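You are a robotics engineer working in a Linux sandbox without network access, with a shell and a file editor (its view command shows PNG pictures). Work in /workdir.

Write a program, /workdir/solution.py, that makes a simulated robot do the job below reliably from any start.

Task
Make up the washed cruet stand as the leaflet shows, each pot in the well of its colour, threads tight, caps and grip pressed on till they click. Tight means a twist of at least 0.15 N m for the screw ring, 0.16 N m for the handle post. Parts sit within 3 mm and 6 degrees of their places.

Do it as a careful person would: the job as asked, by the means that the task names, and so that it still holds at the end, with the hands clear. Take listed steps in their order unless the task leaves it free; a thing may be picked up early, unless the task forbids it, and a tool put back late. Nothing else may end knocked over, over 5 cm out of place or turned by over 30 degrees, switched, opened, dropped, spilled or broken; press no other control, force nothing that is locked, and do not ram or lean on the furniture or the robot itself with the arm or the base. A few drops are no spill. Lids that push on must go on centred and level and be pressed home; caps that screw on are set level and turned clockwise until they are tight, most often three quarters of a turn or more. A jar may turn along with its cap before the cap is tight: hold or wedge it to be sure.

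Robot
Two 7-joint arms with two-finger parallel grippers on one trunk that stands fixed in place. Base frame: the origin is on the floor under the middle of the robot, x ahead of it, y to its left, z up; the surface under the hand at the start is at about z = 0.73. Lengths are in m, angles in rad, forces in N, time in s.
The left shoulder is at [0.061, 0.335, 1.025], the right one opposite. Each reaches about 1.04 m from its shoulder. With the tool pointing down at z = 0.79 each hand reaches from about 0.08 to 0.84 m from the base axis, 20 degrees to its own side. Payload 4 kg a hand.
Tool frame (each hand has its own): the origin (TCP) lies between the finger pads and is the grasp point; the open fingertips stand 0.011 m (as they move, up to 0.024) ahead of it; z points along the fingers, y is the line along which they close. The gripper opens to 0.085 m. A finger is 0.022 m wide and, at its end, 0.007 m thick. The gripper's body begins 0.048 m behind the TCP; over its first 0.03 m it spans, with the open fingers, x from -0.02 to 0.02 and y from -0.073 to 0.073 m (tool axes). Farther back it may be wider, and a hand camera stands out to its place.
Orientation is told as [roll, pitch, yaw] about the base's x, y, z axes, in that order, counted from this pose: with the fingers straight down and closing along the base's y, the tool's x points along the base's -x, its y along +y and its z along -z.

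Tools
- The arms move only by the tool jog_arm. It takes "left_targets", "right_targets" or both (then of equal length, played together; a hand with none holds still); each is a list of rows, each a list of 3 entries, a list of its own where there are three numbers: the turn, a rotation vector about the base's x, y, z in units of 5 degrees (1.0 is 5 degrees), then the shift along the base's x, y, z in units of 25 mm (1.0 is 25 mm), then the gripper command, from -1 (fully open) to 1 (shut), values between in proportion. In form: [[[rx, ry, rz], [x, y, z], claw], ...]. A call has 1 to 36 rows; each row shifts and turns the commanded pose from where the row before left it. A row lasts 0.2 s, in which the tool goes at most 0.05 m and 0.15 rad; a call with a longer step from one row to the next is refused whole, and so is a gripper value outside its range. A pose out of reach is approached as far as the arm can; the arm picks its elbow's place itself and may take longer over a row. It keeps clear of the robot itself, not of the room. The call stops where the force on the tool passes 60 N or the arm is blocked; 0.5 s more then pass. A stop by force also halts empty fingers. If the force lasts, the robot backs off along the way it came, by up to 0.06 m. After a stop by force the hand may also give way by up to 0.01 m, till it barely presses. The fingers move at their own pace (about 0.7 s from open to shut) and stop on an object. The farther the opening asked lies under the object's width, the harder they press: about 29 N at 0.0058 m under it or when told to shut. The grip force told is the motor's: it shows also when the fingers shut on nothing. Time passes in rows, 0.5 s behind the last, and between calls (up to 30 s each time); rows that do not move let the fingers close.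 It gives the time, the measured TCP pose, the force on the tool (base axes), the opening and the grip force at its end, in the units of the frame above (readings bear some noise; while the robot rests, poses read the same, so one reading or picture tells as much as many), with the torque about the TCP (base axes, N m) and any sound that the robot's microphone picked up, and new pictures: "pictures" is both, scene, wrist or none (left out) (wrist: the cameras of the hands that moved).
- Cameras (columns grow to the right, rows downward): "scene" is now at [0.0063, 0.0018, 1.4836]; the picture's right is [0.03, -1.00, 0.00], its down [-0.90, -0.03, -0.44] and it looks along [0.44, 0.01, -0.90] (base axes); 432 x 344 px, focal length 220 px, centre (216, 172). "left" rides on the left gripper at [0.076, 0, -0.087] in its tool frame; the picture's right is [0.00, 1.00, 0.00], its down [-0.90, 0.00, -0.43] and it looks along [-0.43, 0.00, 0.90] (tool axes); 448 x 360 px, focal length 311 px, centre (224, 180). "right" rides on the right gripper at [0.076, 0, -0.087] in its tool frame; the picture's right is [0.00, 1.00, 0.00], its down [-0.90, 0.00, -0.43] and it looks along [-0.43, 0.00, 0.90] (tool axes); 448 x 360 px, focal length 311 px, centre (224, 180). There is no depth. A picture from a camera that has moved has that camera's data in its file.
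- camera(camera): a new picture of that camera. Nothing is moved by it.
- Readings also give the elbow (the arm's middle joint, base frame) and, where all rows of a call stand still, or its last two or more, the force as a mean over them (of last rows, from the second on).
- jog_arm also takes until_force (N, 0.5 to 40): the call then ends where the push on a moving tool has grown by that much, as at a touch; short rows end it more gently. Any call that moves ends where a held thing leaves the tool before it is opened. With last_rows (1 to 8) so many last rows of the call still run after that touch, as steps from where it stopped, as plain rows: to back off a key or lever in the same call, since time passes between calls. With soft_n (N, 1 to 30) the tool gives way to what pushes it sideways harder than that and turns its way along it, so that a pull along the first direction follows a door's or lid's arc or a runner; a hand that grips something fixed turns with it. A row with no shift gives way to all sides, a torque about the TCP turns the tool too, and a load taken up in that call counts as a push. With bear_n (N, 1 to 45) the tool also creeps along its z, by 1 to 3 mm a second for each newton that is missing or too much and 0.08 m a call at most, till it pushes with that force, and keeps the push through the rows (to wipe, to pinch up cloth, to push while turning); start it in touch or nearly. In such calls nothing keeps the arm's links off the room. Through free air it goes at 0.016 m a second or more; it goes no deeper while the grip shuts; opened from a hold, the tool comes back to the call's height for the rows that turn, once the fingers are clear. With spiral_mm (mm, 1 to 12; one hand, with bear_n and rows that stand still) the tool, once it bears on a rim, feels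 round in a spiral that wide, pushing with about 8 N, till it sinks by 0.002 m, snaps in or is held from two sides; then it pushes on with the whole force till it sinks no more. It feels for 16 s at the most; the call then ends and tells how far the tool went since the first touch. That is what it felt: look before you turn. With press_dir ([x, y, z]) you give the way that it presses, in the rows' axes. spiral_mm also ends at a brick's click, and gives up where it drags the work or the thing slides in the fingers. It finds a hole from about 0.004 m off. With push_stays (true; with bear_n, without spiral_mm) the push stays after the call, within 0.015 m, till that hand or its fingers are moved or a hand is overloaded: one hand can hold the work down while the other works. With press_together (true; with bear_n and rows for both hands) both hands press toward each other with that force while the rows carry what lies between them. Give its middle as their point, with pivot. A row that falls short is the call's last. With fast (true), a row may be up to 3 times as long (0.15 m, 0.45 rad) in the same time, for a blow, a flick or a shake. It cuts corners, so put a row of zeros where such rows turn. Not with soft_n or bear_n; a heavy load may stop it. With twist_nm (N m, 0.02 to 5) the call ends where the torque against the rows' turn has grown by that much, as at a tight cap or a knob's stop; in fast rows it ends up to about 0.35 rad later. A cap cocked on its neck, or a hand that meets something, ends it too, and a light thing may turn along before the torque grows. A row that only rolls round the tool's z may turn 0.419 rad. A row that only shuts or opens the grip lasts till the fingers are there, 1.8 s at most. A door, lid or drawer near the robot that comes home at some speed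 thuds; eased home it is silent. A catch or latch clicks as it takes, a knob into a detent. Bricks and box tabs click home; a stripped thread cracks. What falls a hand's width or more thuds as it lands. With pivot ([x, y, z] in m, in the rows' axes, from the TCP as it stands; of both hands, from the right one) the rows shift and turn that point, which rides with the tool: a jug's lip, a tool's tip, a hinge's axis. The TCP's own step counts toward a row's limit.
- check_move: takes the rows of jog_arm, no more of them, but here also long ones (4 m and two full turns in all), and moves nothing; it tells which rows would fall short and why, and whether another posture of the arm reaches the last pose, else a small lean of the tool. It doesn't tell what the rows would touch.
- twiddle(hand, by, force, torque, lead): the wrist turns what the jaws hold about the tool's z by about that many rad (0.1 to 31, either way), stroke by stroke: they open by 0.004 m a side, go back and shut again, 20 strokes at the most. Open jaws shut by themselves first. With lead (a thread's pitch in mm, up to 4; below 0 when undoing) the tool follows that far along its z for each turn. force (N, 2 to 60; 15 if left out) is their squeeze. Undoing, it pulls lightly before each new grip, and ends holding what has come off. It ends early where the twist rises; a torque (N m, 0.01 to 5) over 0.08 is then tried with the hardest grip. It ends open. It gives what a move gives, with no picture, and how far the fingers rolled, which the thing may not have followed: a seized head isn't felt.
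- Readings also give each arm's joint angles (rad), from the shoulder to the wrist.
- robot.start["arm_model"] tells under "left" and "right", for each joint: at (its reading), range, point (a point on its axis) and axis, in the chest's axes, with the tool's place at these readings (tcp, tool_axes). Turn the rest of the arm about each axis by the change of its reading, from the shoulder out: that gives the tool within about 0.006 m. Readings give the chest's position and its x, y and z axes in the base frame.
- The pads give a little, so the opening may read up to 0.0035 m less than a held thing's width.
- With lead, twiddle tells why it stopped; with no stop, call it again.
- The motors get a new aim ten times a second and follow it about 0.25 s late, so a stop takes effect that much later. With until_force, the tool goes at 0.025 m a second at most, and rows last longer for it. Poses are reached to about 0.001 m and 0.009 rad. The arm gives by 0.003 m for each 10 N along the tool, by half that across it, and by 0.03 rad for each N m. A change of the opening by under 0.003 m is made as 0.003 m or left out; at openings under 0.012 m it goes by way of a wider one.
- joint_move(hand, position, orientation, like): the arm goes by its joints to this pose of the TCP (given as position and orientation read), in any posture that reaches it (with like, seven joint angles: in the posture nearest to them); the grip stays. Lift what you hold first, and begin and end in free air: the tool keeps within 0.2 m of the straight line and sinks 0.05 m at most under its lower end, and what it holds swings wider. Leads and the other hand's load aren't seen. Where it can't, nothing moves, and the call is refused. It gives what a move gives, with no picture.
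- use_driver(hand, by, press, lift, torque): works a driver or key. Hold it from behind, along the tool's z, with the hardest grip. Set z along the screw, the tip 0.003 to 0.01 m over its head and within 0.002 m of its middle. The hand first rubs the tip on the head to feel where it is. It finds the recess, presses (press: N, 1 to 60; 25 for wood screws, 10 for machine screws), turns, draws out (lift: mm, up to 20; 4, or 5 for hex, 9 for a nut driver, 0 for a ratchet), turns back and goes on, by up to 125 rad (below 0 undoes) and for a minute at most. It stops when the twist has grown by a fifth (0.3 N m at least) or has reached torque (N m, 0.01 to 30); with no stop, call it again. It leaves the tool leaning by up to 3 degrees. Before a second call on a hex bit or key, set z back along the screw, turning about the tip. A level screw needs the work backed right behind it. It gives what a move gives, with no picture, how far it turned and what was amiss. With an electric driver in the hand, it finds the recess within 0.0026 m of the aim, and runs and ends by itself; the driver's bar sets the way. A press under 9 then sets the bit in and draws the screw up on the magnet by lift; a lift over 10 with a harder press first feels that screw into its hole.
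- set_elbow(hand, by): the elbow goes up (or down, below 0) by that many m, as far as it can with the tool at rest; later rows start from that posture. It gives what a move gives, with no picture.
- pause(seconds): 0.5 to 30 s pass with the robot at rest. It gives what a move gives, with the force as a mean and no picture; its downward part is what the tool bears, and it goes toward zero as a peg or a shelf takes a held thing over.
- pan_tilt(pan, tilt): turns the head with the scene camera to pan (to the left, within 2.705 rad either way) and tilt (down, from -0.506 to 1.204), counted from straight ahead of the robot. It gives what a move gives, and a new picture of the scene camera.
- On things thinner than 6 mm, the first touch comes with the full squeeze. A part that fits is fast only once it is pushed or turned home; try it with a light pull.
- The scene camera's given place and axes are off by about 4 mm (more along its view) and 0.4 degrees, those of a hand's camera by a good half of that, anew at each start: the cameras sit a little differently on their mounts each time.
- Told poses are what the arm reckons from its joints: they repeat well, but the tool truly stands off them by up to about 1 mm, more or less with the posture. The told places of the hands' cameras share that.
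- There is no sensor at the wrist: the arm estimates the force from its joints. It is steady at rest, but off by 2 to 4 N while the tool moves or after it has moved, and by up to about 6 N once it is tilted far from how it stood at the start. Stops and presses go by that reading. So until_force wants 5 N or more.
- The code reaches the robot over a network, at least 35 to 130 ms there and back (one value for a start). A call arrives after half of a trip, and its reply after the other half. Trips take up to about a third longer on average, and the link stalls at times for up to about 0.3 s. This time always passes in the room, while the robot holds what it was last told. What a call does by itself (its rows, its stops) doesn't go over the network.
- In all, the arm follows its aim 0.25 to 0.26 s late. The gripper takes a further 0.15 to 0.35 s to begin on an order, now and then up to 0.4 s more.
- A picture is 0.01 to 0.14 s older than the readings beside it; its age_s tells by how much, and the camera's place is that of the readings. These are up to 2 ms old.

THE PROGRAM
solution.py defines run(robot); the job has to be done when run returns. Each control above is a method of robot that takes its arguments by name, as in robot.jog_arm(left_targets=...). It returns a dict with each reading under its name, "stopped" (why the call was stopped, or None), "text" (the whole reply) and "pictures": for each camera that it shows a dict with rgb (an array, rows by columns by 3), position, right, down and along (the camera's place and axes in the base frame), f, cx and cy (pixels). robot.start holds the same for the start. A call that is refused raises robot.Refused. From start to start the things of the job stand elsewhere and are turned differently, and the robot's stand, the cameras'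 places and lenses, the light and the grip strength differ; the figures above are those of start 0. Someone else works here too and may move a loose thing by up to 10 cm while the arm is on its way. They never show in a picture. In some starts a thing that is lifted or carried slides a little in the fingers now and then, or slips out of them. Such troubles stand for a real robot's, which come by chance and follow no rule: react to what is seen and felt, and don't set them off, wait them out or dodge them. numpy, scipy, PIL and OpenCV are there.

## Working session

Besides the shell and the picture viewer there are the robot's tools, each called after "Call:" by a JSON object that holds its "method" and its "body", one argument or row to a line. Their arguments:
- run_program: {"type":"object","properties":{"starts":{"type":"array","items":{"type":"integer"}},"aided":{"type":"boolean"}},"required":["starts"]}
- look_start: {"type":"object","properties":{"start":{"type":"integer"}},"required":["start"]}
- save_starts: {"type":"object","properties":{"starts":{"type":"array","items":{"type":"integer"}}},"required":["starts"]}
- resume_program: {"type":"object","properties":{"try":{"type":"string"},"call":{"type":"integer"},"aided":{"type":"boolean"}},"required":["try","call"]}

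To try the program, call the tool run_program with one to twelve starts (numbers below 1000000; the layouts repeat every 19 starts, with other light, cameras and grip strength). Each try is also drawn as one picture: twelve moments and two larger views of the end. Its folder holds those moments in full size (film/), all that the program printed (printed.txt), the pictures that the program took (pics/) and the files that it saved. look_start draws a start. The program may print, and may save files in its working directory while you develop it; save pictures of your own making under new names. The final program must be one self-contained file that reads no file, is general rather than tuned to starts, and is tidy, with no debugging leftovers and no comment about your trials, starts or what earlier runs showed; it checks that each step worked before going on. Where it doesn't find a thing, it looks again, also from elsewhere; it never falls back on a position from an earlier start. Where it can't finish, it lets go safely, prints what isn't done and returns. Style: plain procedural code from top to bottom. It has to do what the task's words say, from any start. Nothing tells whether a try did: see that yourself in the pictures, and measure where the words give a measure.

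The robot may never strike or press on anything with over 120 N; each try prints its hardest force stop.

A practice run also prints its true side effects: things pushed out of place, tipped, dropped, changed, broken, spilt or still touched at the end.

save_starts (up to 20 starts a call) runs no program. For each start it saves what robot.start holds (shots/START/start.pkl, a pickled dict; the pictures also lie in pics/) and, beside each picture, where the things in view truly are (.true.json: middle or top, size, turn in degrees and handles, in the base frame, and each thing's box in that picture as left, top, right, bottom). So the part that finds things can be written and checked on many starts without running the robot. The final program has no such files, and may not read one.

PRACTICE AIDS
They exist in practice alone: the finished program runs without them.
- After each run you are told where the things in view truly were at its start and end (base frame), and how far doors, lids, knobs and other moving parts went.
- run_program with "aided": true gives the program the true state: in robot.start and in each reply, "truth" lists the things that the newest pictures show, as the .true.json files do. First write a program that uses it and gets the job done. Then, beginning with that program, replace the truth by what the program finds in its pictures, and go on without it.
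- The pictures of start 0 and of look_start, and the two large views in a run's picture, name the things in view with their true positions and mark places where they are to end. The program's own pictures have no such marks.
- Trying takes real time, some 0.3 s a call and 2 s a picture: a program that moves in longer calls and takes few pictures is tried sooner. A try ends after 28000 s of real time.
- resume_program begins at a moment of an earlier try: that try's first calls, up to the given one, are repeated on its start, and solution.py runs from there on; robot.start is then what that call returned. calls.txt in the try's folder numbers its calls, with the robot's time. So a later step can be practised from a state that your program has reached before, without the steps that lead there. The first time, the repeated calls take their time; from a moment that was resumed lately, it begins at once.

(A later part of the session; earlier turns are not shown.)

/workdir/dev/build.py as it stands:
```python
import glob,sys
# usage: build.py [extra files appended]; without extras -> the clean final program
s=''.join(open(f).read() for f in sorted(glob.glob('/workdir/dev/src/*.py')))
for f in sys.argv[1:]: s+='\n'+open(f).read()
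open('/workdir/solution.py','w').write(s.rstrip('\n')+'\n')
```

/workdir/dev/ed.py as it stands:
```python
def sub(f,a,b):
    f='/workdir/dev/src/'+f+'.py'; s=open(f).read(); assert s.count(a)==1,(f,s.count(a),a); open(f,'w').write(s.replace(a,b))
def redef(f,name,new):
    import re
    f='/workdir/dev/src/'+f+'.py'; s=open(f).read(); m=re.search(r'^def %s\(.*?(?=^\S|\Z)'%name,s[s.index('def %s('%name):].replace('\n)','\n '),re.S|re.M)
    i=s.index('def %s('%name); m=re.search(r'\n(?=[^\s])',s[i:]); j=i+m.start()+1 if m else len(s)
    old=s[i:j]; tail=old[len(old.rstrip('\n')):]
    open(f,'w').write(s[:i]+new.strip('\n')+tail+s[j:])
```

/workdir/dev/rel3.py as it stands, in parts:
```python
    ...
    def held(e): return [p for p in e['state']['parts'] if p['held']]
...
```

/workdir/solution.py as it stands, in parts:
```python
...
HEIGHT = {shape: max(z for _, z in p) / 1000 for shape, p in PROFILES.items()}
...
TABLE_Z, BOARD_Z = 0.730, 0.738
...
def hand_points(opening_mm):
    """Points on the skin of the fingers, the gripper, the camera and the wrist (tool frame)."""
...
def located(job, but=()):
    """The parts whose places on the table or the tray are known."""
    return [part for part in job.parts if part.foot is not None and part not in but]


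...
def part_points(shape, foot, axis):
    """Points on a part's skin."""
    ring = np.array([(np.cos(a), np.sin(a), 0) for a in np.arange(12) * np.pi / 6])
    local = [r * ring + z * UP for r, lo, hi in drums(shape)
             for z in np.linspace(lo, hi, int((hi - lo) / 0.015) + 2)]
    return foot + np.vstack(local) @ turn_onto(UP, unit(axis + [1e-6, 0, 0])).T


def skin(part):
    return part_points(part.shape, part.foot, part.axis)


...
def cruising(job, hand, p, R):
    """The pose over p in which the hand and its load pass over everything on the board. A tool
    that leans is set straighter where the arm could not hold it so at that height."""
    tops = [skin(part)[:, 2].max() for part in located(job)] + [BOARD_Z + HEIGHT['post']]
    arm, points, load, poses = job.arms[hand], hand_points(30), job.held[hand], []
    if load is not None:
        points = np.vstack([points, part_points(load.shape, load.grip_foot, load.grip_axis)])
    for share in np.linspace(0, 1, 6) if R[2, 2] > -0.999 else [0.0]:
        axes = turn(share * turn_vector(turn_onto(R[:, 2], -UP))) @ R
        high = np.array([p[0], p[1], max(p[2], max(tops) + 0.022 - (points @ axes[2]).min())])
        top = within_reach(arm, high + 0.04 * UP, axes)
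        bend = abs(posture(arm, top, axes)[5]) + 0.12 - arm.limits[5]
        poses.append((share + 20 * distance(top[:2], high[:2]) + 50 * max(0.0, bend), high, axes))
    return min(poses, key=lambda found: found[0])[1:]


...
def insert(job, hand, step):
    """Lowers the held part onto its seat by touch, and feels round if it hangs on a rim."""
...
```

```bash
cd /workdir; cat dev/src/80_work.py
```

```text
# ---------------------------------------------------------------------------------------------
# Picking up and putting down
# ---------------------------------------------------------------------------------------------

def clear_of(part, p, R, margin):
    """The point over p at which the fingers are by a margin above a part."""
    return p + UP * (skin(part)[:, 2].max() + margin - hand_at(p, R, 0.03)[:, 2].min())


def pick_up(job, part, hold):
    """Looks at the part from above and again from close by, takes it, and checks the grip."""
    hand, planned, p, R = hold.hand, copy_of(part), hold.p, hold.R
    park(job, other_hand(hand))
    job.claw[hand] = hold.width + SPARE
    view = travel(job, hand, p, R, look=R[2, 2] < -0.9)
    for last in (False, True):
        if last:
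            view = come_down(job, hand, clear_of(part, p, R, 0.02), R, look=True)
        if view is not None:
            check_on(job, part, [view])
        swing = turn_onto(planned.axis, part.axis)
        p, R = middle_of(part) + swing @ (hold.p - middle_of(planned)), swing @ hold.R
        if (distance(p, hold.p) > 0.015 or angle_between(planned.axis, part.axis) > 0.15
                or hold_cost(job, hand, p, R, hold.width, [part]) == np.inf):
            raise Trouble('the %s needs another hold' % part.shape)
    rise = unit(UP - R[:, 1] * R[2, 1])
    way = straight(job.aim[hand], p + rise * (job.aim[hand][0] - p)[2] * 0.9, R)
    if jog(job, hand, way + straight(way[-1], p, step=0.005), until_force=8)['stopped']:
        raise Trouble('the fingers met something on their way to the %s' % part.shape)
    jog(job, hand, [0.0])
    if abs(opening_of(job, hand) + 0.0007 - hold.width) > 0.004:
        move(job, hand, [hold.width + SPARE + 0.01] + straight(job.aim[hand], p + 0.08 * UP))
        raise Trouble('the fingers missed the %s' % part.shape)
    p, R = pose(job, hand)
    part.grip_foot, part.grip_axis = (part.foot - p) @ R, squared(part.axis @ R)
    part.grip_foot[1] = -part.grip_axis[1] * HEIGHT[part.shape] / 2
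    part.width, job.held[hand] = opening_of(job, hand), part
    lose(part)


def let_go(job, hand, force=0.0):
    """Eases off, opens the fingers and rises clear of the part; gives the view from there."""
    part, (p, R) = job.held[hand], job.aim[hand]
    eased = (p + GIVE * force * UP, R)
    jog(job, hand, [eased, part.width + SPARE - 0.003])
    job.held[hand] = None
    return move(job, hand, straight(job.aim[hand], clear_of(part, *eased, 0.05)), look=True)


def put_down(job, hand, polar, step):
    """Lowers the held part onto a free piece of the board, at an angle from upright."""
    part, hold = job.held[hand], free_place(job, hand, polar, step)
    view = travel(job, hand, hold.p, hold.R, look=True)
    fit_in_hand(job, hand, view)
    take_stock(job, [view], hold.spot, (0.1, 0.1))
    lying, p, R = setting_down(part, polar)
    about = turn_z(hold.yaw)
    lying.foot, lying.axis = hold.spot + about @ lying.foot, about @ lying.axis
    p, R = hold.spot + about @ p, about @ R
    if min(room(job, skin(lying)), room(job, hand_at(p, R, part.width + SPARE))) < 0.001:
        raise Trouble('the place for the %s is not free' % part.shape)
    come_down(job, hand, p + 0.045 * UP, R)
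    for rise, stride, force in ((0.012, 0.004, 9), (-0.003, 0.002, 5)):
        way = straight(job.aim[hand], p + rise * UP, R, step=stride)
        if jog(job, hand, way, until_force=force)['stopped']:
            break
    part.foot, part.axis = lying.foot, lying.axis
    if rights_itself(part.shape, polar):
        part.foot, part.axis = np.r_[lying.foot[:2], BOARD_Z], UP
    part.top_way = part.axis
    take_stock(job, [let_go(job, hand)], hold.spot, (0.1, 0.1))


def empty_hands(job, step):
    """Puts down whatever is still held, and notes it if a part has slipped out."""
    for hand, part in job.held.items():
        if part is None:
            if job.claw[hand] < opening_of(job, hand) - 0.004:
                jog(job, hand, [opening_of(job, hand) + SPARE])
            continue
        jog(job, hand, [job.aim[hand]] * 3)
        part.step = None
        lose(part, pose(job, hand)[0])
        if opening_of(job, hand) < 0.004:
            job.held[hand] = None
        else:
            lean = angle_between(part.grip_axis, -UP)
            put_down(job, hand, min(rests(part.shape), key=lambda polar: abs(polar - lean)
                                    + 0.9 * (polar > 0) * (lean < 1.1)), step)


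# ---------------------------------------------------------------------------------------------
# Fitting the parts
# ---------------------------------------------------------------------------------------------

# Screwed parts: how far over their seats the threads meet, and the turns that run them down.
THREADS = {'post': (0.0055, 4.7), 'ring': (0.0062, 3.4)}
SNAP_FITS = ('dust cap', 'grip', 'cap')


def press(job, hand, force, **options):
    """Bears down with a force until the tool has come to rest."""
    jog(job, hand, [job.aim[hand]] * 7, bear_n=force, press_dir=[0, 0, -1], **options)


def held_foot(job, hand):
    p, R = pose(job, hand)
    return p + R @ job.held[hand].grip_foot


def line_up(job, hand, step):
    """Brings the held part over its seat by two looks at both; gives the tool's pose to seat it."""
    part, under = job.held[hand], below(job, step)
    mouth = max([BOARD_Z + STUD_TOP] + [other.foot[2] + HEIGHT[other.shape] for other in under])
    seat, (_, p, R) = on_tray(job.tray, step.spot, step.height), resting(part, 0.0)
    hold, views = holds_about(job, hand, seat, p, R, part.width, under)[0], []
    hover = (mouth + 0.012 - seat[2]) * UP
    for last in (False, True):
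        if hold.cost == np.inf:
            raise Trouble('the hand has no room at the seat of the %s' % part.shape)
        views.append(come_down(job, hand, hold.p + hover, hold.R, look=True) if last
                     else travel(job, hand, hold.p, hold.R, look=True))
        if not fit_in_hand(job, hand, views[-1]) and last:
            raise Trouble('the %s does not show between the fingers' % part.shape)
        if part.grip_foot[2] - tip_reach(part.width) > GRASP[part.shape][0] + 0.014:
            raise Trouble('the %s has slid too far down in the fingers' % part.shape)
        if not follow_tray(job, views[-1:]):
            raise Trouble('the tray does not show')
        planned, seat = seat, on_tray(job.tray, step.spot, step.height)
        if distance(planned, seat) > 0.01:
            return line_up(job, hand, step)
        take_stock(job, views[-1:], seat, (0.12, 0.12))
        _, p, R = resting(part, 0.0)
        hold.p, hold.R = seat + turn_z(hold.yaw) @ p, turn_z(hold.yaw) @ R
        hold.cost = hold_cost(job, hand, hold.p, hold.R, part.width, under)
    move(job, hand, straight(job.aim[hand], hold.p + hover - 0.003 * UP, hold.R))
    return hold.p, hold.R


def insert(job, hand, step):
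    """Lowers the held part onto its seat by touch, and feels round if it hangs on a rim."""
    home = BOARD_Z + step.height + THREADS.get(step.shape, [0.0])[0]
    for slack in (0.007,) * 3 if step.shape in SNAP_FITS else (0.0028, 0.0033, 0.0038):
        p, R = line_up(job, hand, step)
        job.snapped, height = False, held_foot(job, hand)[2]
        jog(job, hand, straight(job.aim[hand], p - 0.003 * UP, R, step=0.004), until_force=6)
        if held_foot(job, hand)[2] > height - 0.005:
            raise Trouble('the %s met something over its seat' % step.shape)
        press(job, hand, 9)
        if held_foot(job, hand)[2] > home + slack:
            press(job, hand, 10, spiral_mm=4)
        if opening_of(job, hand) < job.held[hand].width - 0.004:
            raise Trouble('the %s slipped out' % step.shape)
        if held_foot(job, hand)[2] < home + slack:
            return
    raise Trouble('the %s does not go onto its seat' % step.shape)


def touch_top(job, hand, part):
    """Sets the fingertips on top of a seated part; gives how high it stands over its seat."""
    arm, opening = job.arms[hand], 0.0155 if part.shape == 'ring' else 0.0
    for lean in (0.0,) if part.shape in THREADS else (0.0, 0.15, 0.3):
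        R = tool_axes(bearing(arm, part.foot) + np.pi + 0.5, lean)
        p = part.foot + HEIGHT[part.shape] * UP - R @ [-0.011 * (lean > 0), 0, tip_reach(opening)]
        if strain(arm, p + 0.014 * UP, R) < np.inf:
            break
    way = straight(job.aim[hand], np.r_[job.aim[hand][0][:2], p[2] + 0.014])
    move(job, hand, way + sweep(job, hand, way[-1], (p + 0.014 * UP, R)) + [opening])
    jog(job, hand, straight(job.aim[hand], p - 0.006 * UP, step=0.003), until_force=6)
    press(job, hand, 8)
    return pose(job, hand)[0][2] - p[2]


def lift_off(job, hand, force):
    """Takes the fingertips off a part that they have pressed on."""
    p, R = job.aim[hand]
    for _ in range(2):
        if not jog(job, hand, straight(job.aim[hand], p + (GIVE * force + 0.014) * UP))['stopped']:
            return


def wind(job, hand, part, turns, rise):
    """Runs a screwed part down its thread, stroke by stroke, pressing so that nothing turns along.
    It stands higher than its seat by the given rise at first."""
    (tips, width), arm, turned = GRASP[part.shape], job.arms[hand], 0.0
    while turned < turns:
        left = rise * max(0.0, 1 - turned / (turns - 0.5))
        p = part.foot + (left + tips + tip_reach(width)) * UP
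        eased = (job.aim[hand][0] + GIVE * 8 * UP, job.aim[hand][1])
        back = job.now[hand + '_joint angles'][6] * arm.senses[6] + 2.0
        R = tool_axes(np.arctan2(-eased[1][1, 0], -eased[1][0, 0]))
        way = straight(eased, np.r_[p[:2], eased[0][2]], R)
        jog(job, hand, [eased, width + 0.011] + way + swung(way[-1], p, back))
        move(job, hand, straight(job.aim[hand], p) + [0.0])
        if abs(opening_of(job, hand) - width) > 0.004:
            raise Trouble('the fingers missed the %s' % part.shape)
        jog(job, hand, [job.aim[hand]] * 3 + swung(job.aim[hand], job.aim[hand][0], -4.0), bear_n=8)
        turned += 4.0 / (2 * np.pi)
    jog(job, hand, [(job.aim[hand][0] + GIVE * 8 * UP, job.aim[hand][1]), width + 0.011])


def tighten_ring(job, hand, part):
    """With the fingertips bearing hard on the ring, the shaker stays put while it is turned."""
    for stroke in range(3):
        if stroke and abs(touch_top(job, hand, part)) > 0.003:
            lift_off(job, hand, 8)
            raise Trouble('the fingertips are not on top of the ring')
        (p, R), height = job.aim[hand], pose(job, hand)[0][2]
        p = p + 0.002 * unit((job.arms[hand].shoulder - p) * [1, 1, 0])
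        way = straight(job.aim[hand], p, step=0.0005) + [(p, R)] * 3
        way += swung((p, R), p, -0.4, step=0.06)
        jog(job, hand, way + way[-1:] * 3, bear_n=42)
        if pose(job, hand)[0][2] < height - 0.003:
            jog(job, hand, [pose(job, hand), 2 * RADIUS['ring'] + SPARE])
            raise Trouble('the fingertips slid off the ring')
        lift_off(job, hand, 42)


def tighten_post(job, part):
    """The fingers slip on the shaft, so the last twist is given from the side, on the foot."""
    centre, width, holds = part.foot + 0.011 * UP, 2 * RADIUS['post'], []
    for hand, lean in product(HANDS, np.radians((-38, -45, 50, 57))):
        R = tool_axes(0.0, lean)
        p = (0.004 - tip_reach(width)) * R[:, 2]
        for hold in holds_about(job, hand, centre, p, R, width, [part])[:8]:
            end = swung((hold.p, hold.R), centre, -0.3)[-1]
            hold.cost += hold_cost(job, hand, *end, width, [part]) + abs(lean)
            holds.append(hold)
    hold = min(holds, key=lambda hold: hold.cost + 3 * is_parked(job, hold.hand))
    if hold.cost == np.inf:
        raise Trouble('neither hand has room at the foot of the post')
    hand, stroke = hold.hand, swung((hold.p, hold.R), centre, -0.3, step=0.05)
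    park(job, other_hand(hand))
    job.claw[hand] = width + SPARE
    travel(job, hand, hold.p, hold.R)
    come_down(job, hand, hold.p + 0.03 * UP, hold.R)
    move(job, hand, straight(job.aim[hand], hold.p, hold.R, step=0.01))
    for _ in range(2):
        jog(job, hand, [0.0])
        if abs(opening_of(job, hand) - width) > 0.005:
            raise Trouble('the fingers missed the foot of the post')
        jog(job, hand, stroke + [width + SPARE] + stroke[::-2] + [(hold.p, hold.R)])
    move(job, hand, straight(job.aim[hand], hold.p + 0.05 * UP, step=0.02))


def screw_home(job, hand, part):
    """Turns a part that sits on its thread until it is down, and then tight."""
    rise, turns = THREADS[part.shape]
    job.held[hand] = None
    for slack in (0.002, 0.0025, 0.003):
        wind(job, hand, part, turns, rise)
        rise, turns = touch_top(job, hand, part), 1.2
        if rise < slack:
            break
        lift_off(job, hand, 8)
    else:
        job.faults.append('the %s is not screwed down' % part.shape)
        return
    if part.shape == 'ring':
        tighten_ring(job, hand, part)
    else:
        lift_off(job, hand, 8)
        tighten_post(job, part)


def push_home(job, hand, part):
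    """Presses the held part home, a snap fit until it clicks; gives the view after letting go."""
    force = 9 if part.step.height < WELL_RIM else 13
    for force in ((18, 24) if part.shape in SNAP_FITS else (force,)):
        press(job, hand, force)
        if job.snapped:
            break
    return let_go(job, hand, force)


def click_home(job, hand, part):
    """Presses harder than the grip can bear, with the fingertips on top of the part."""
    touch_top(job, hand, part)
    press(job, hand, 36)
    lift_off(job, hand, 36)
    if not job.snapped:
        job.faults.append('the %s was not heard to click' % part.shape)


def shows_seated(job, part, views, rise):
    foot = part.foot + rise * UP
    trial = fit_part(copy_of(part, foot=foot), views, located(job, [part]), level=True)
    return trial.share > 0.2 and distance(trial.foot, foot) < 0.003


def check_seated(job, part, view, rises=(0.0,)):
    """Makes sure, if need be from more sides, that a part is on its seat or a rise above it."""
    for last in (False, True):
        views = look_round(job, part.foot) if last else [view]
        follow_tray(job, views)
        if any(shows_seated(job, part, views, rise) for rise in rises):
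            return
    part.step = None
    lose(part)
    raise Trouble('the %s is not in its place' % part.shape)


def view_over(job, hand, part):
    return view_of(job, hand, part.foot, bearing(job.arms[hand], part.foot) + np.pi)


def make_fast(job, hand, part):
    """Screws or presses home a part that is on its seat, and looks whether it is there."""
    view = None
    if part.shape in THREADS:
        screw_home(job, hand, part)
    elif job.held[hand] is part:
        view = push_home(job, hand, part)
    if part.shape in SNAP_FITS and not job.snapped:
        click_home(job, hand, part)
        view = None
    hand = other_hand(hand) if is_parked(job, hand) else hand
    check_seated(job, part, view or view_over(job, hand, part))


def bring(job, part, step):
    """Takes a loose part onto its seat and gives the hand that holds it there. A part that lies,
    or stands badly for that, is only put down in a better way."""
    if tilt_of(part) > LEVEL:
        check_on(job, part, look_round(job, middle_of(part)))
    hold = choose_hold(job, part, step)
    pick_up(job, part, hold)
    if hold.polar is not None:
        put_down(job, hold.hand, hold.polar, step)
        return None
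    insert(job, hold.hand, step)
    part.step, part.axis, part.foot = step, UP, on_tray(job.tray, step.spot, step.height)
    return hold.hand


def make_step(job, step):
    """Does one step of the leaflet, starting afresh after any trouble; gives whether it is done.
    The more attempts fail, the more the choice among the holds is left to chance."""
    for attempt in range(16):
        job.whim = 0.5 * max(0, attempt - 4)
        try:
            empty_hands(job, step)
            part = next((part for part in seated(job) if part.step is step), None)
            if part is not None:
                hand = min(HANDS, key=seating_costs(job, step)[0].get)
                check_seated(job, part, view_over(job, hand, part), (0.0, 0.003, 0.006))
            else:
                part = find_part(job, step)
                if part is None:
                    return False
                hand = bring(job, part, step)
            if hand is not None:
                make_fast(job, hand, part)
                return True
        except (Trouble, job.robot.Refused) as trouble:
            print('trouble:', trouble)
    return False


def give_up(job, step):
    """Lets go of what is still held, if need be by lowering it where it is."""
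    try:
        empty_hands(job, step)
    except (Trouble, job.robot.Refused):
        for hand in [hand for hand in HANDS if job.held[hand] is not None]:
            low = np.r_[job.aim[hand][0][:2], TABLE_Z]
            jog(job, hand, straight(job.aim[hand], low, step=0.005), until_force=6)
            jog(job, hand, [job.held[hand].width + SPARE])
            job.held[hand] = None


def run(robot):
    start = robot.start
    steps = [Thing(shape=s, colour=c, spot=spot, height=z) for s, c, spot, z in STEPS]
    job = Thing(robot=robot, now=start, snapped=False, surveys=0, faults=[], arms={}, aim={},
                claw={}, held={}, mounts={}, whim=0.0, dice=np.random.default_rng(0),
                parts=[Thing(shape=step.shape, colour=step.colour, step=None, foot=None, axis=UP,
                             views=[], score=0.0, last_seen=None, top_way=np.zeros(3))
                       for step in steps])
    for hand in HANDS:
        job.arms[hand] = read_arm(start['arm_model'][hand], np.array(start['chest position']))
        job.aim[hand], job.claw[hand] = pose(job, hand), FULL_OPEN
        job.held[hand], job.mounts[hand] = None, np.zeros(6)
    try:
        first_look(job)
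        while steps and make_step(job, steps[0]):
            steps.pop(0)
        if steps:
            give_up(job, steps[0])
        for hand in HANDS:
            park(job, hand)
    except (Trouble, robot.Refused) as trouble:
        print('trouble:', trouble)
    for step in steps:
        print('not done: the %s %s for the %s spot' % (step.colour, step.shape, step.spot))
    for fault in job.faults:
        print('not done:', fault)
    if not steps and not job.faults:
        print('the cruet stand is made up')
```

```bash
cd /workdir
python3 - <<'E'
import sys; sys.path.insert(0,'dev')
from ed import sub
sub('40_motion','''    """The pose over p in which the hand and its load pass over everything on the board. A tool
    that leans is set straighter where the arm could not hold it so at that height."""
    tops = [skin(part)[:, 2].max() for part in located(job)] + [BOARD_Z + HEIGHT['post']]
    arm, points, load, poses = job.arms[hand], hand_points(30), job.held[hand], []
    if load is not None:
        points = np.vstack([points, part_points(load.shape, load.grip_foot, load.grip_axis)])
''','''    """The pose over p in which the hand and its load, even one that slides, pass over everything.
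    A tool that leans is set straighter where the arm could not hold it so at that height."""
    tops = [skin(part)[:, 2].max() for part in located(job)] + [BOARD_Z + HEIGHT['post']]
    arm, points, load, poses = job.arms[hand], hand_points(30), job.held[hand], []
    level = max(tops) + (0.022 if load is None else 0.05)
    if load is not None:
        points = np.vstack([points, part_points(load.shape, load.grip_foot, load.grip_axis)])
''')
sub('40_motion',"max(p[2], max(tops) + 0.022 - (points @ axes[2]).min())","max(p[2], level - (points @ axes[2]).min())")
E
python3 dev/build.py; awk 'length>100' solution.py; cat dev/both.sh; cat dev/many.sh; sed -n 1,200p dev/mock.py
```

```text
export OMP_NUM_THREADS=1 OPENBLAS_NUM_THREADS=1; (python3 $1 0 1 2 3 4 5 6 7 8 9 > /tmp/a.txt 2>&1 &  python3 $1 10 11 12 13 14 15 16 17 18 > /tmp/b.txt 2>&1; wait); cat /tmp/a.txt /tmp/b.txt
export OMP_NUM_THREADS=1 OPENBLAS_NUM_THREADS=1; m=$(( ($2+$3)/2 )); (python3 $1 $(seq $2 $m) > /tmp/a.txt 2>&1 &  python3 $1 $(seq $((m+1)) $3) > /tmp/b.txt 2>&1; wait); cat /tmp/a.txt /tmp/b.txt
# kinematic stand-in: real planner and motion code, vision replaced by the detected start poses
from mkviews import *
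import lib, sys, io
G=lib.__dict__
class Refused(Exception): pass
class Robot:
    Refused=Refused
    def __init__(s,lay):
        s.start=pickle.load(open(f'/workdir/shots/{lay}/start.pkl','rb')); s.now=dict(s.start); j=Thing(now=s.start)
        s.P={h:pose(j,h) for h in HANDS}; s.arms={h:read_arm(s.start['arm_model'][h],np.array(s.start['chest position'])) for h in HANDS}; s.t=0; s.n=0; s.pics=0; s.w={h:.085 for h in HANDS}; s.job=None; s.warn=[]; s.jm=0
    def reply(s,h):
        p,R=s.P[h]; r=dict(s.now); r[h+'_position']=p.tolist(); r[h+'_orientation']=Rotation.from_matrix(R@TOOL_DOWN).as_euler('xyz').tolist()
        q=posture(s.arms[h],p,R)
        if q is not None: r[h+'_joint angles']=q.tolist()
        r[h+'_gripper_width']=s.w[h]; r['text']='heard: snap'; r['stopped']=None; r['pictures']={h:None}; s.now=r; s.n+=1; return r
    def jog_arm(s,**k):
        h=[h for h in HANDS if h+'_targets' in k][0]; rows=k[h+'_targets']; assert 1<=len(rows)<=36; job=s.job; s.pics+=k.get('pictures')=='wrist'
        for rv,sh,c in rows:
            rv=np.array(rv)*np.radians(5); sh=np.array(sh)*.025
            if np.linalg.norm(rv)>.15 or np.linalg.norm(sh)>.05 or abs(c)>1: raise Refused('row too long %.3f %.3f'%(np.linalg.norm(rv),np.linalg.norm(sh)))
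            p,R=s.P[h]; p,R=s.P[h]=(p+sh,turn(rv)@R); w=(1-c)/2*.085; s.t+=max(.2,np.linalg.norm(sh)/.025*('until_force' in k))
            if abs(w-getattr(s,'c'+h,.085))>.001: s.t+=.8
            setattr(s,'c'+h,w); s.w[h]=w if w>0 else s.grip
            q=posture(s.arms[h],p,R); who=sys._getframe(3).f_code.co_name+'<'+sys._getframe(4).f_code.co_name
            if q is None or (np.abs(q)>s.arms[h].limits)[[1,3,5]].any(): s.warn.append('reach '+who)
            if job is not None:
                pts=hand_at(p,R,s.w[h]); near=[x for x in located(job) if x is s.cur or (x.step and s.step and x.step.spot==s.step.spot)]
                g=min(room(job,pts,near),ground_gap(job,pts).min()+.002)
                if g<.002: s.warn.append('gap %.3f %s %s'%(g,who,s.cur and s.cur.shape))
                if job.held[h] is not None and job.held[h].foot is None:
                    x=job.held[h]; g=min([part_gap(o,p+part_points(x.shape,x.grip_foot,x.grip_axis)@R.T).min() for o in located(job,near)]+[1])
                    if g<.002: s.warn.append('load %.3f %s %s'%(g,who,x.shape))
        s.t+=.7; r=s.reply(h)
        if 'bear_n' in k: s.P[h]=(s.P[h][0]-GIVE*k['bear_n']*UP,s.P[h][1]) if False else s.P[h]
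        return r
    def joint_move(s,hand,position,orientation,like=None):
        if (np.abs(like)>s.arms[hand].limits).any(): s.warn.append('JM LIMIT '+sys._getframe(4).f_code.co_name); raise Refused('no way')
        if like is not None: s.t+=np.abs(np.array(like)-s.now[hand+'_joint angles']).max()/.35+1
        else: s.warn.append('no posture')
        s.jm+=1; s.P[hand]=(np.array(position),Rotation.from_euler('xyz',orientation).as_matrix()@TOOL_DOWN); return s.reply(hand)
def startparts(lay):
    try: return pickle.load(open(f'/workdir/dev/cache/p{lay}.pkl','rb'))
    except FileNotFoundError: pass
    job,vs=surveyed(lay); job.parts=[Thing(shape=a,colour=b,step=None,foot=None,axis=UP,views=[],score=0.,last_seen=None,top_way=np.zeros(3)) for a,b,_,_ in STEPS]
    take_stock_of_table(job,vs); out=[(p.shape,p.colour,p.foot,p.axis) for p in job.parts]; pickle.dump(out,open(f'/workdir/dev/cache/p{lay}.pkl','wb')); return out
def shuffle(job,seed,ev):
    rng=np.random.default_rng(seed); sh=np.r_[rng.uniform(.39,.61),rng.uniform(-.08,.2),TABLE_Z]-job.board.foot
    for t in job.parts+[job.board,job.leaflet,job.tray]: t.foot=t.foot+sh
    for _ in range(200):
        tr=Thing(foot=job.board.foot+[.02,0,.008]+np.r_[rng.uniform(-.08,.08,2),0]*(rng.random()<.6),yaw=-np.pi/2+rng.choice([0,0,np.pi,rng.uniform(-1.3,1.3)]))
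        d=max(min(distance(on_tray(tr,sp)[:2],a.shoulder[:2]) for a in job.arms.values()) for sp in SPOTS)
        if d<.70 and min(slab_gap(tr,TRAY_HALF,1,skin(p)).min() for p in job.parts)>.01: job.tray=tr; break
    ev.append('b%s far %.3f'%(job.board.foot[:2].round(2),d))
    for p in rng.choice(job.parts[1:],3,replace=False):
        for _ in range(100):
            c=middle_of(p)+np.r_[rng.uniform(-.07,.07,2),0]; c[2]=ground_under(job,c); r=rests(p.shape)
            q=laid(p.shape,c,r[rng.integers(len(r)-FLAT)],rng.uniform(0,7))
            if room(job,skin(q),[p])>.012 and ground_gap(job,skin(q)).min()>-.001: p.foot,p.axis=q.foot,q.axis; break
FLAT=int(__import__('os').environ.get('FLAT',1))
if __name__=='__main__':
  SP={l:startparts(l%19) for l in map(int,sys.argv[1:])}
  pu,pd=pick_up,put_down; ms=make_step; G['GIVE']=0.
  for lay in SP:
    rb=Robot(lay%19); ev=[]; t0=time.time(); rb.cur=rb.step=None
    def fl(job):
        tj=truejob(lay%19); job.tray,job.board,job.leaflet=tj.tray,tj.board,tj.leaflet
        for p,(a,b,f,ax) in zip(job.parts,SP[lay]): p.foot,p.axis=f,ax
        if lay>=19: shuffle(job,lay,ev)
        for h in HANDS: park(job,h)
        survey_views(job,0)
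        rb.job=job
    def pu2(job,part,hold):
        rb.grip=hold.width; rb.cur=part
        if hold.polar is not None: ev.append('%s %s %d->%d tool %d cost %.1f'%(hold.hand[0],part.shape,np.degrees(tilt_of(part)),np.degrees(hold.polar),np.degrees(np.arccos(min(1,-hold.R[2,2]))),hold.cost))
        elif hold.cost>2.5: ev.append('%s direct cost %.1f'%(part.shape,hold.cost))
        pu(job,part,hold)
    def pd2(job,hand,polar,step):
        pd(job,hand,polar,step); q=np.array(rb.now[hand+'_joint angles'])
        if rb.P[hand][1][2,2]>-.85: ev.append('Q%s'%q[3:].round(1))
    def ms2(job,step): rb.step=step; return ms(job,step)
    tp=tighten_post
    def tp2(job,part):
        n=rb.n; rb.grip=.029; tp(job,part)
        if rb.n==n: ev.append('NO FOOT GRIP')
    G.update(touch_top=lambda *a,tt=G['touch_top']:0*tt(*a),first_look=fl,make_view=lambda *a:Thing(),remount=lambda *a:0,check_on=lambda *a:0,take_stock=lambda *a:[],follow_tray=lambda *a:True,fit_in_hand=lambda *a:True,shows_seated=lambda *a:True,pick_up=pu2,put_down=pd2,make_step=ms2,tighten_post=tp2,print=lambda *a:ev.append(' '.join(map(str,a))))
    run(rb)
    from collections import Counter
    ev=[e for e in ev if 'not done' in e or 'trouble' in e]+ev[-1:]+ev[:-1]
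    sys.stdout.write('%d: %d calls %d pics %d jm %ds cpu %ds | %s  %s\n'%(lay,rb.n,rb.pics,rb.jm,rb.t,time.time()-t0,'; '.join(list(dict.fromkeys(ev))[:12]).replace('the cruet stand is made up','OK'),dict(Counter(rb.warn).most_common(6))))
```

```bash
cd /workdir; time (bash dev/both.sh dev/mock.py | cut -c1-330)
```

```text
0: 416 calls 131 pics 4 jm 1180s cpu 29s | OK; r shaker 88->14 tool 18 cost 3.5; Q[ 2.  -0.1 -0.5  0.1]; r sifter 41->0 tool 21 cost 1.2; r dust cap 0->0 tool 19 cost 0.5; l lid 20->0 tool 20 cost 1.0  {}
1: 444 calls 141 pics 2 jm 1250s cpu 22s | OK; l cruet 0->0 tool 0 cost 0.0; l chilli pot 0->0 tool 0 cost 0.0; l liner 0->0 tool 0 cost 0.1; l pourer 0->0 tool 0 cost 0.1; r ring 18->0 tool 18 cost 0.6; l lid 0->0 tool 0 cost 0.0; r cap 10->14 tool 0 cost 2.1  {}
2: 363 calls 109 pics 2 jm 1048s cpu 14s | OK  {'load 0.001 move<travel cruet': 1}
3: 410 calls 125 pics 8 jm 1142s cpu 18s | OK; l cruet 91->0 tool 41 cost 2.3; Q[ 0.9  0.5  1.8 -2.5]; r toothpick pot 89->0 tool 39 cost 2.5; Q[ 2.1 -0.  -0.5  0. ]; l lid 20->0 tool 20 cost 1.3  {}
4: 421 calls 130 pics 7 jm 1173s cpu 16s | OK; r shaker 88->14 tool 18 cost 3.2; Q[ 2.1 -1.4 -0.9  0.4]; r toothpick pot 89->0 tool 39 cost 2.6; Q[ 2.1 -1.5 -0.8  0.6]; r liner 0->0 tool 0 cost 0.0; lid direct cost 2.9; r cap 15->0 tool 15 cost 0.8  {}
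5: 374 calls 115 pics 2 jm 1067s cpu 12s | OK; r sifter 31->0 tool 11 cost 1.0  {}
6: 404 calls 126 pics 5 jm 1137s cpu 17s | OK; l cruet 91->90 tool 1 cost 11.2; l cruet 90->0 tool 30 cost 2.3; Q[ 1.7  0.  -0.4 -0. ]; r sifter 40->0 tool 20 cost 1.2  {}
7: 373 calls 115 pics 2 jm 1063s cpu 13s | OK; pourer direct cost 2.8; ring direct cost 3.3; dust cap direct cost 3.4; r cap 13->0 tool 13 cost 1.8  {}
8: 362 calls 109 pics 2 jm 1037s cpu 18s | OK  {}
9: 414 calls 130 pics 4 jm 1167s cpu 25s | OK; l chilli pot 14->0 tool 4 cost 0.2; l liner 21->0 tool 31 cost 0.8; l grip 0->0 tool 10 cost 0.2; l lid 22->0 tool 12 cost 1.0; cap direct cost 3.7  {}
10: 360 calls 109 pics 2 jm 1030s cpu 13s | OK  {}
11: 447 calls 137 pics 8 jm 1272s cpu 21s | OK; l cruet 90->0 tool 30 cost 2.4; Q[ 1.7  0.1 -0.4 -0.1]; r toothpick pot 0->0 tool 10 cost 0.3; l pourer 0->0 tool 0 cost 0.4; l pourer 121->14 tool 51 cost 5.0; Q[ 2.   0.2 -0.7 -0.1]; r ring 17->0 tool 17 cost 0.6; l dust cap 0->0 tool 10 cost 0.2  {}
12: 371 calls 115 pics 2 jm 1043s cpu 15s | OK; l liner 20->0 tool 10 cost 0.3; sifter direct cost 2.9; lid direct cost 2.8  {}
13: 403 calls 126 pics 3 jm 1131s cpu 20s | OK; l cruet 90->0 tool 40 cost 2.3; Q[ 2.  -0.  -0.4  0. ]; sifter direct cost 3.7; r ring 17->0 tool 17 cost 0.5; r cap 10->14 tool 9 cost 2.2  {}
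14: 445 calls 137 pics 8 jm 1243s cpu 18s | OK; l cruet 0->0 tool 0 cost 0.0; l cruet 91->0 tool 34 cost 3.7; Q[ 2.  -1.1 -0.8  0.4]; l pourer 0->0 tool 0 cost 0.1; l pourer 122->14 tool 52 cost 5.3; Q[ 2.1 -0.1 -0.7  0. ]; l lid 0->0 tool 0 cost 0.0; r cap 19->0 tool 19 cost 1.0  {}
15: 375 calls 115 pics 2 jm 1075s cpu 14s | OK; pourer direct cost 3.3; r cap 12->0 tool 12 cost 0.7  {}
16: 401 calls 127 pics 2 jm 1125s cpu 14s | OK; r post 0->0 tool 0 cost 0.0; r toothpick pot 0->0 tool 10 cost 0.2; r sifter 0->0 tool 0 cost 0.0; r ring 23->0 tool 3 cost 0.8  {}
17: 406 calls 126 pics 5 jm 1144s cpu 16s | OK; r shaker 89->90 tool 0 cost 11.2; r shaker 90->0 tool 30 cost 2.3; Q[ 1.7 -0.2 -0.5  0.1]; l liner 22->0 tool 2 cost 0.3  {}
18: 412 calls 130 pics 4 jm 1139s cpu 20s | OK; r ring 20->0 tool 20 cost 0.5; r dust cap 0->0 tool 10 cost 0.2; r dust cap 91->0 tool 61 cost 3.0; r cap 11->0 tool 11 cost 1.7  {}
real	3m9.271s
user	5m43.040s
sys	0m0.316s
```

```bash
cd /workdir; time (bash dev/many.sh dev/mock.py 19 58 | grep -o '^[0-9]*:\|| [^;{]*\|{.*}' | paste - - - | cut -c1-200)
```

```text
19:	| OK	{}
20:	| OK	{}
21:	| OK	{'load 0.001 move<travel cruet': 1}
22:	| OK	{}
23:	| OK	{}
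24:	| OK	{}
25:	| OK	{}
26:	| OK	{}
27:	| OK	{}
28:	| OK	{}
29:	| OK	{}
30:	| OK	{}
31:	| OK	{}
32:	| OK	{}
33:	| OK	{}
34:	| OK	{}
35:	| OK	{}
36:	| OK	{}
37:	| OK	{}
38:	| OK	{}
39:	| OK	{}
40:	| OK	{'load 0.001 move<travel cruet': 1}
41:	| OK	{}
42:	| OK	{}
43:	| OK	{}
44:	| OK	{}
45:	| OK	{}
46:	| OK	{}
47:	| OK	{}
48:	| OK	{}
49:	| OK	{'gap 0.002 pick_up<pu2 ring': 1}
50:	| OK	{}
51:	| OK	{}
52:	| OK	{}
53:	| OK	{}
54:	| OK	{}
55:	| OK	{}
56:	| OK	{}
57:	| OK	{}
58:	| OK	{}
real	7m41.514s
user	14m26.376s
sys	0m0.278s
```

```bash
cd /workdir; python3 dev/build.py; rm -rf dev/src_035; cp -r dev/src dev/src_035; cp solution.py dev/solution_v2.py; awk 'length>100' solution.py; grep -n 'open(\|pickle\|truth\|import ' solution.py; python3 -m pyflakes solution.py 2>&1 | head
```

```text
2:from functools import lru_cache
3:from itertools import product
5:import cv2
6:import numpy as np
7:from scipy.spatial.transform import Rotation
python3.13: No module named pyflakes
```

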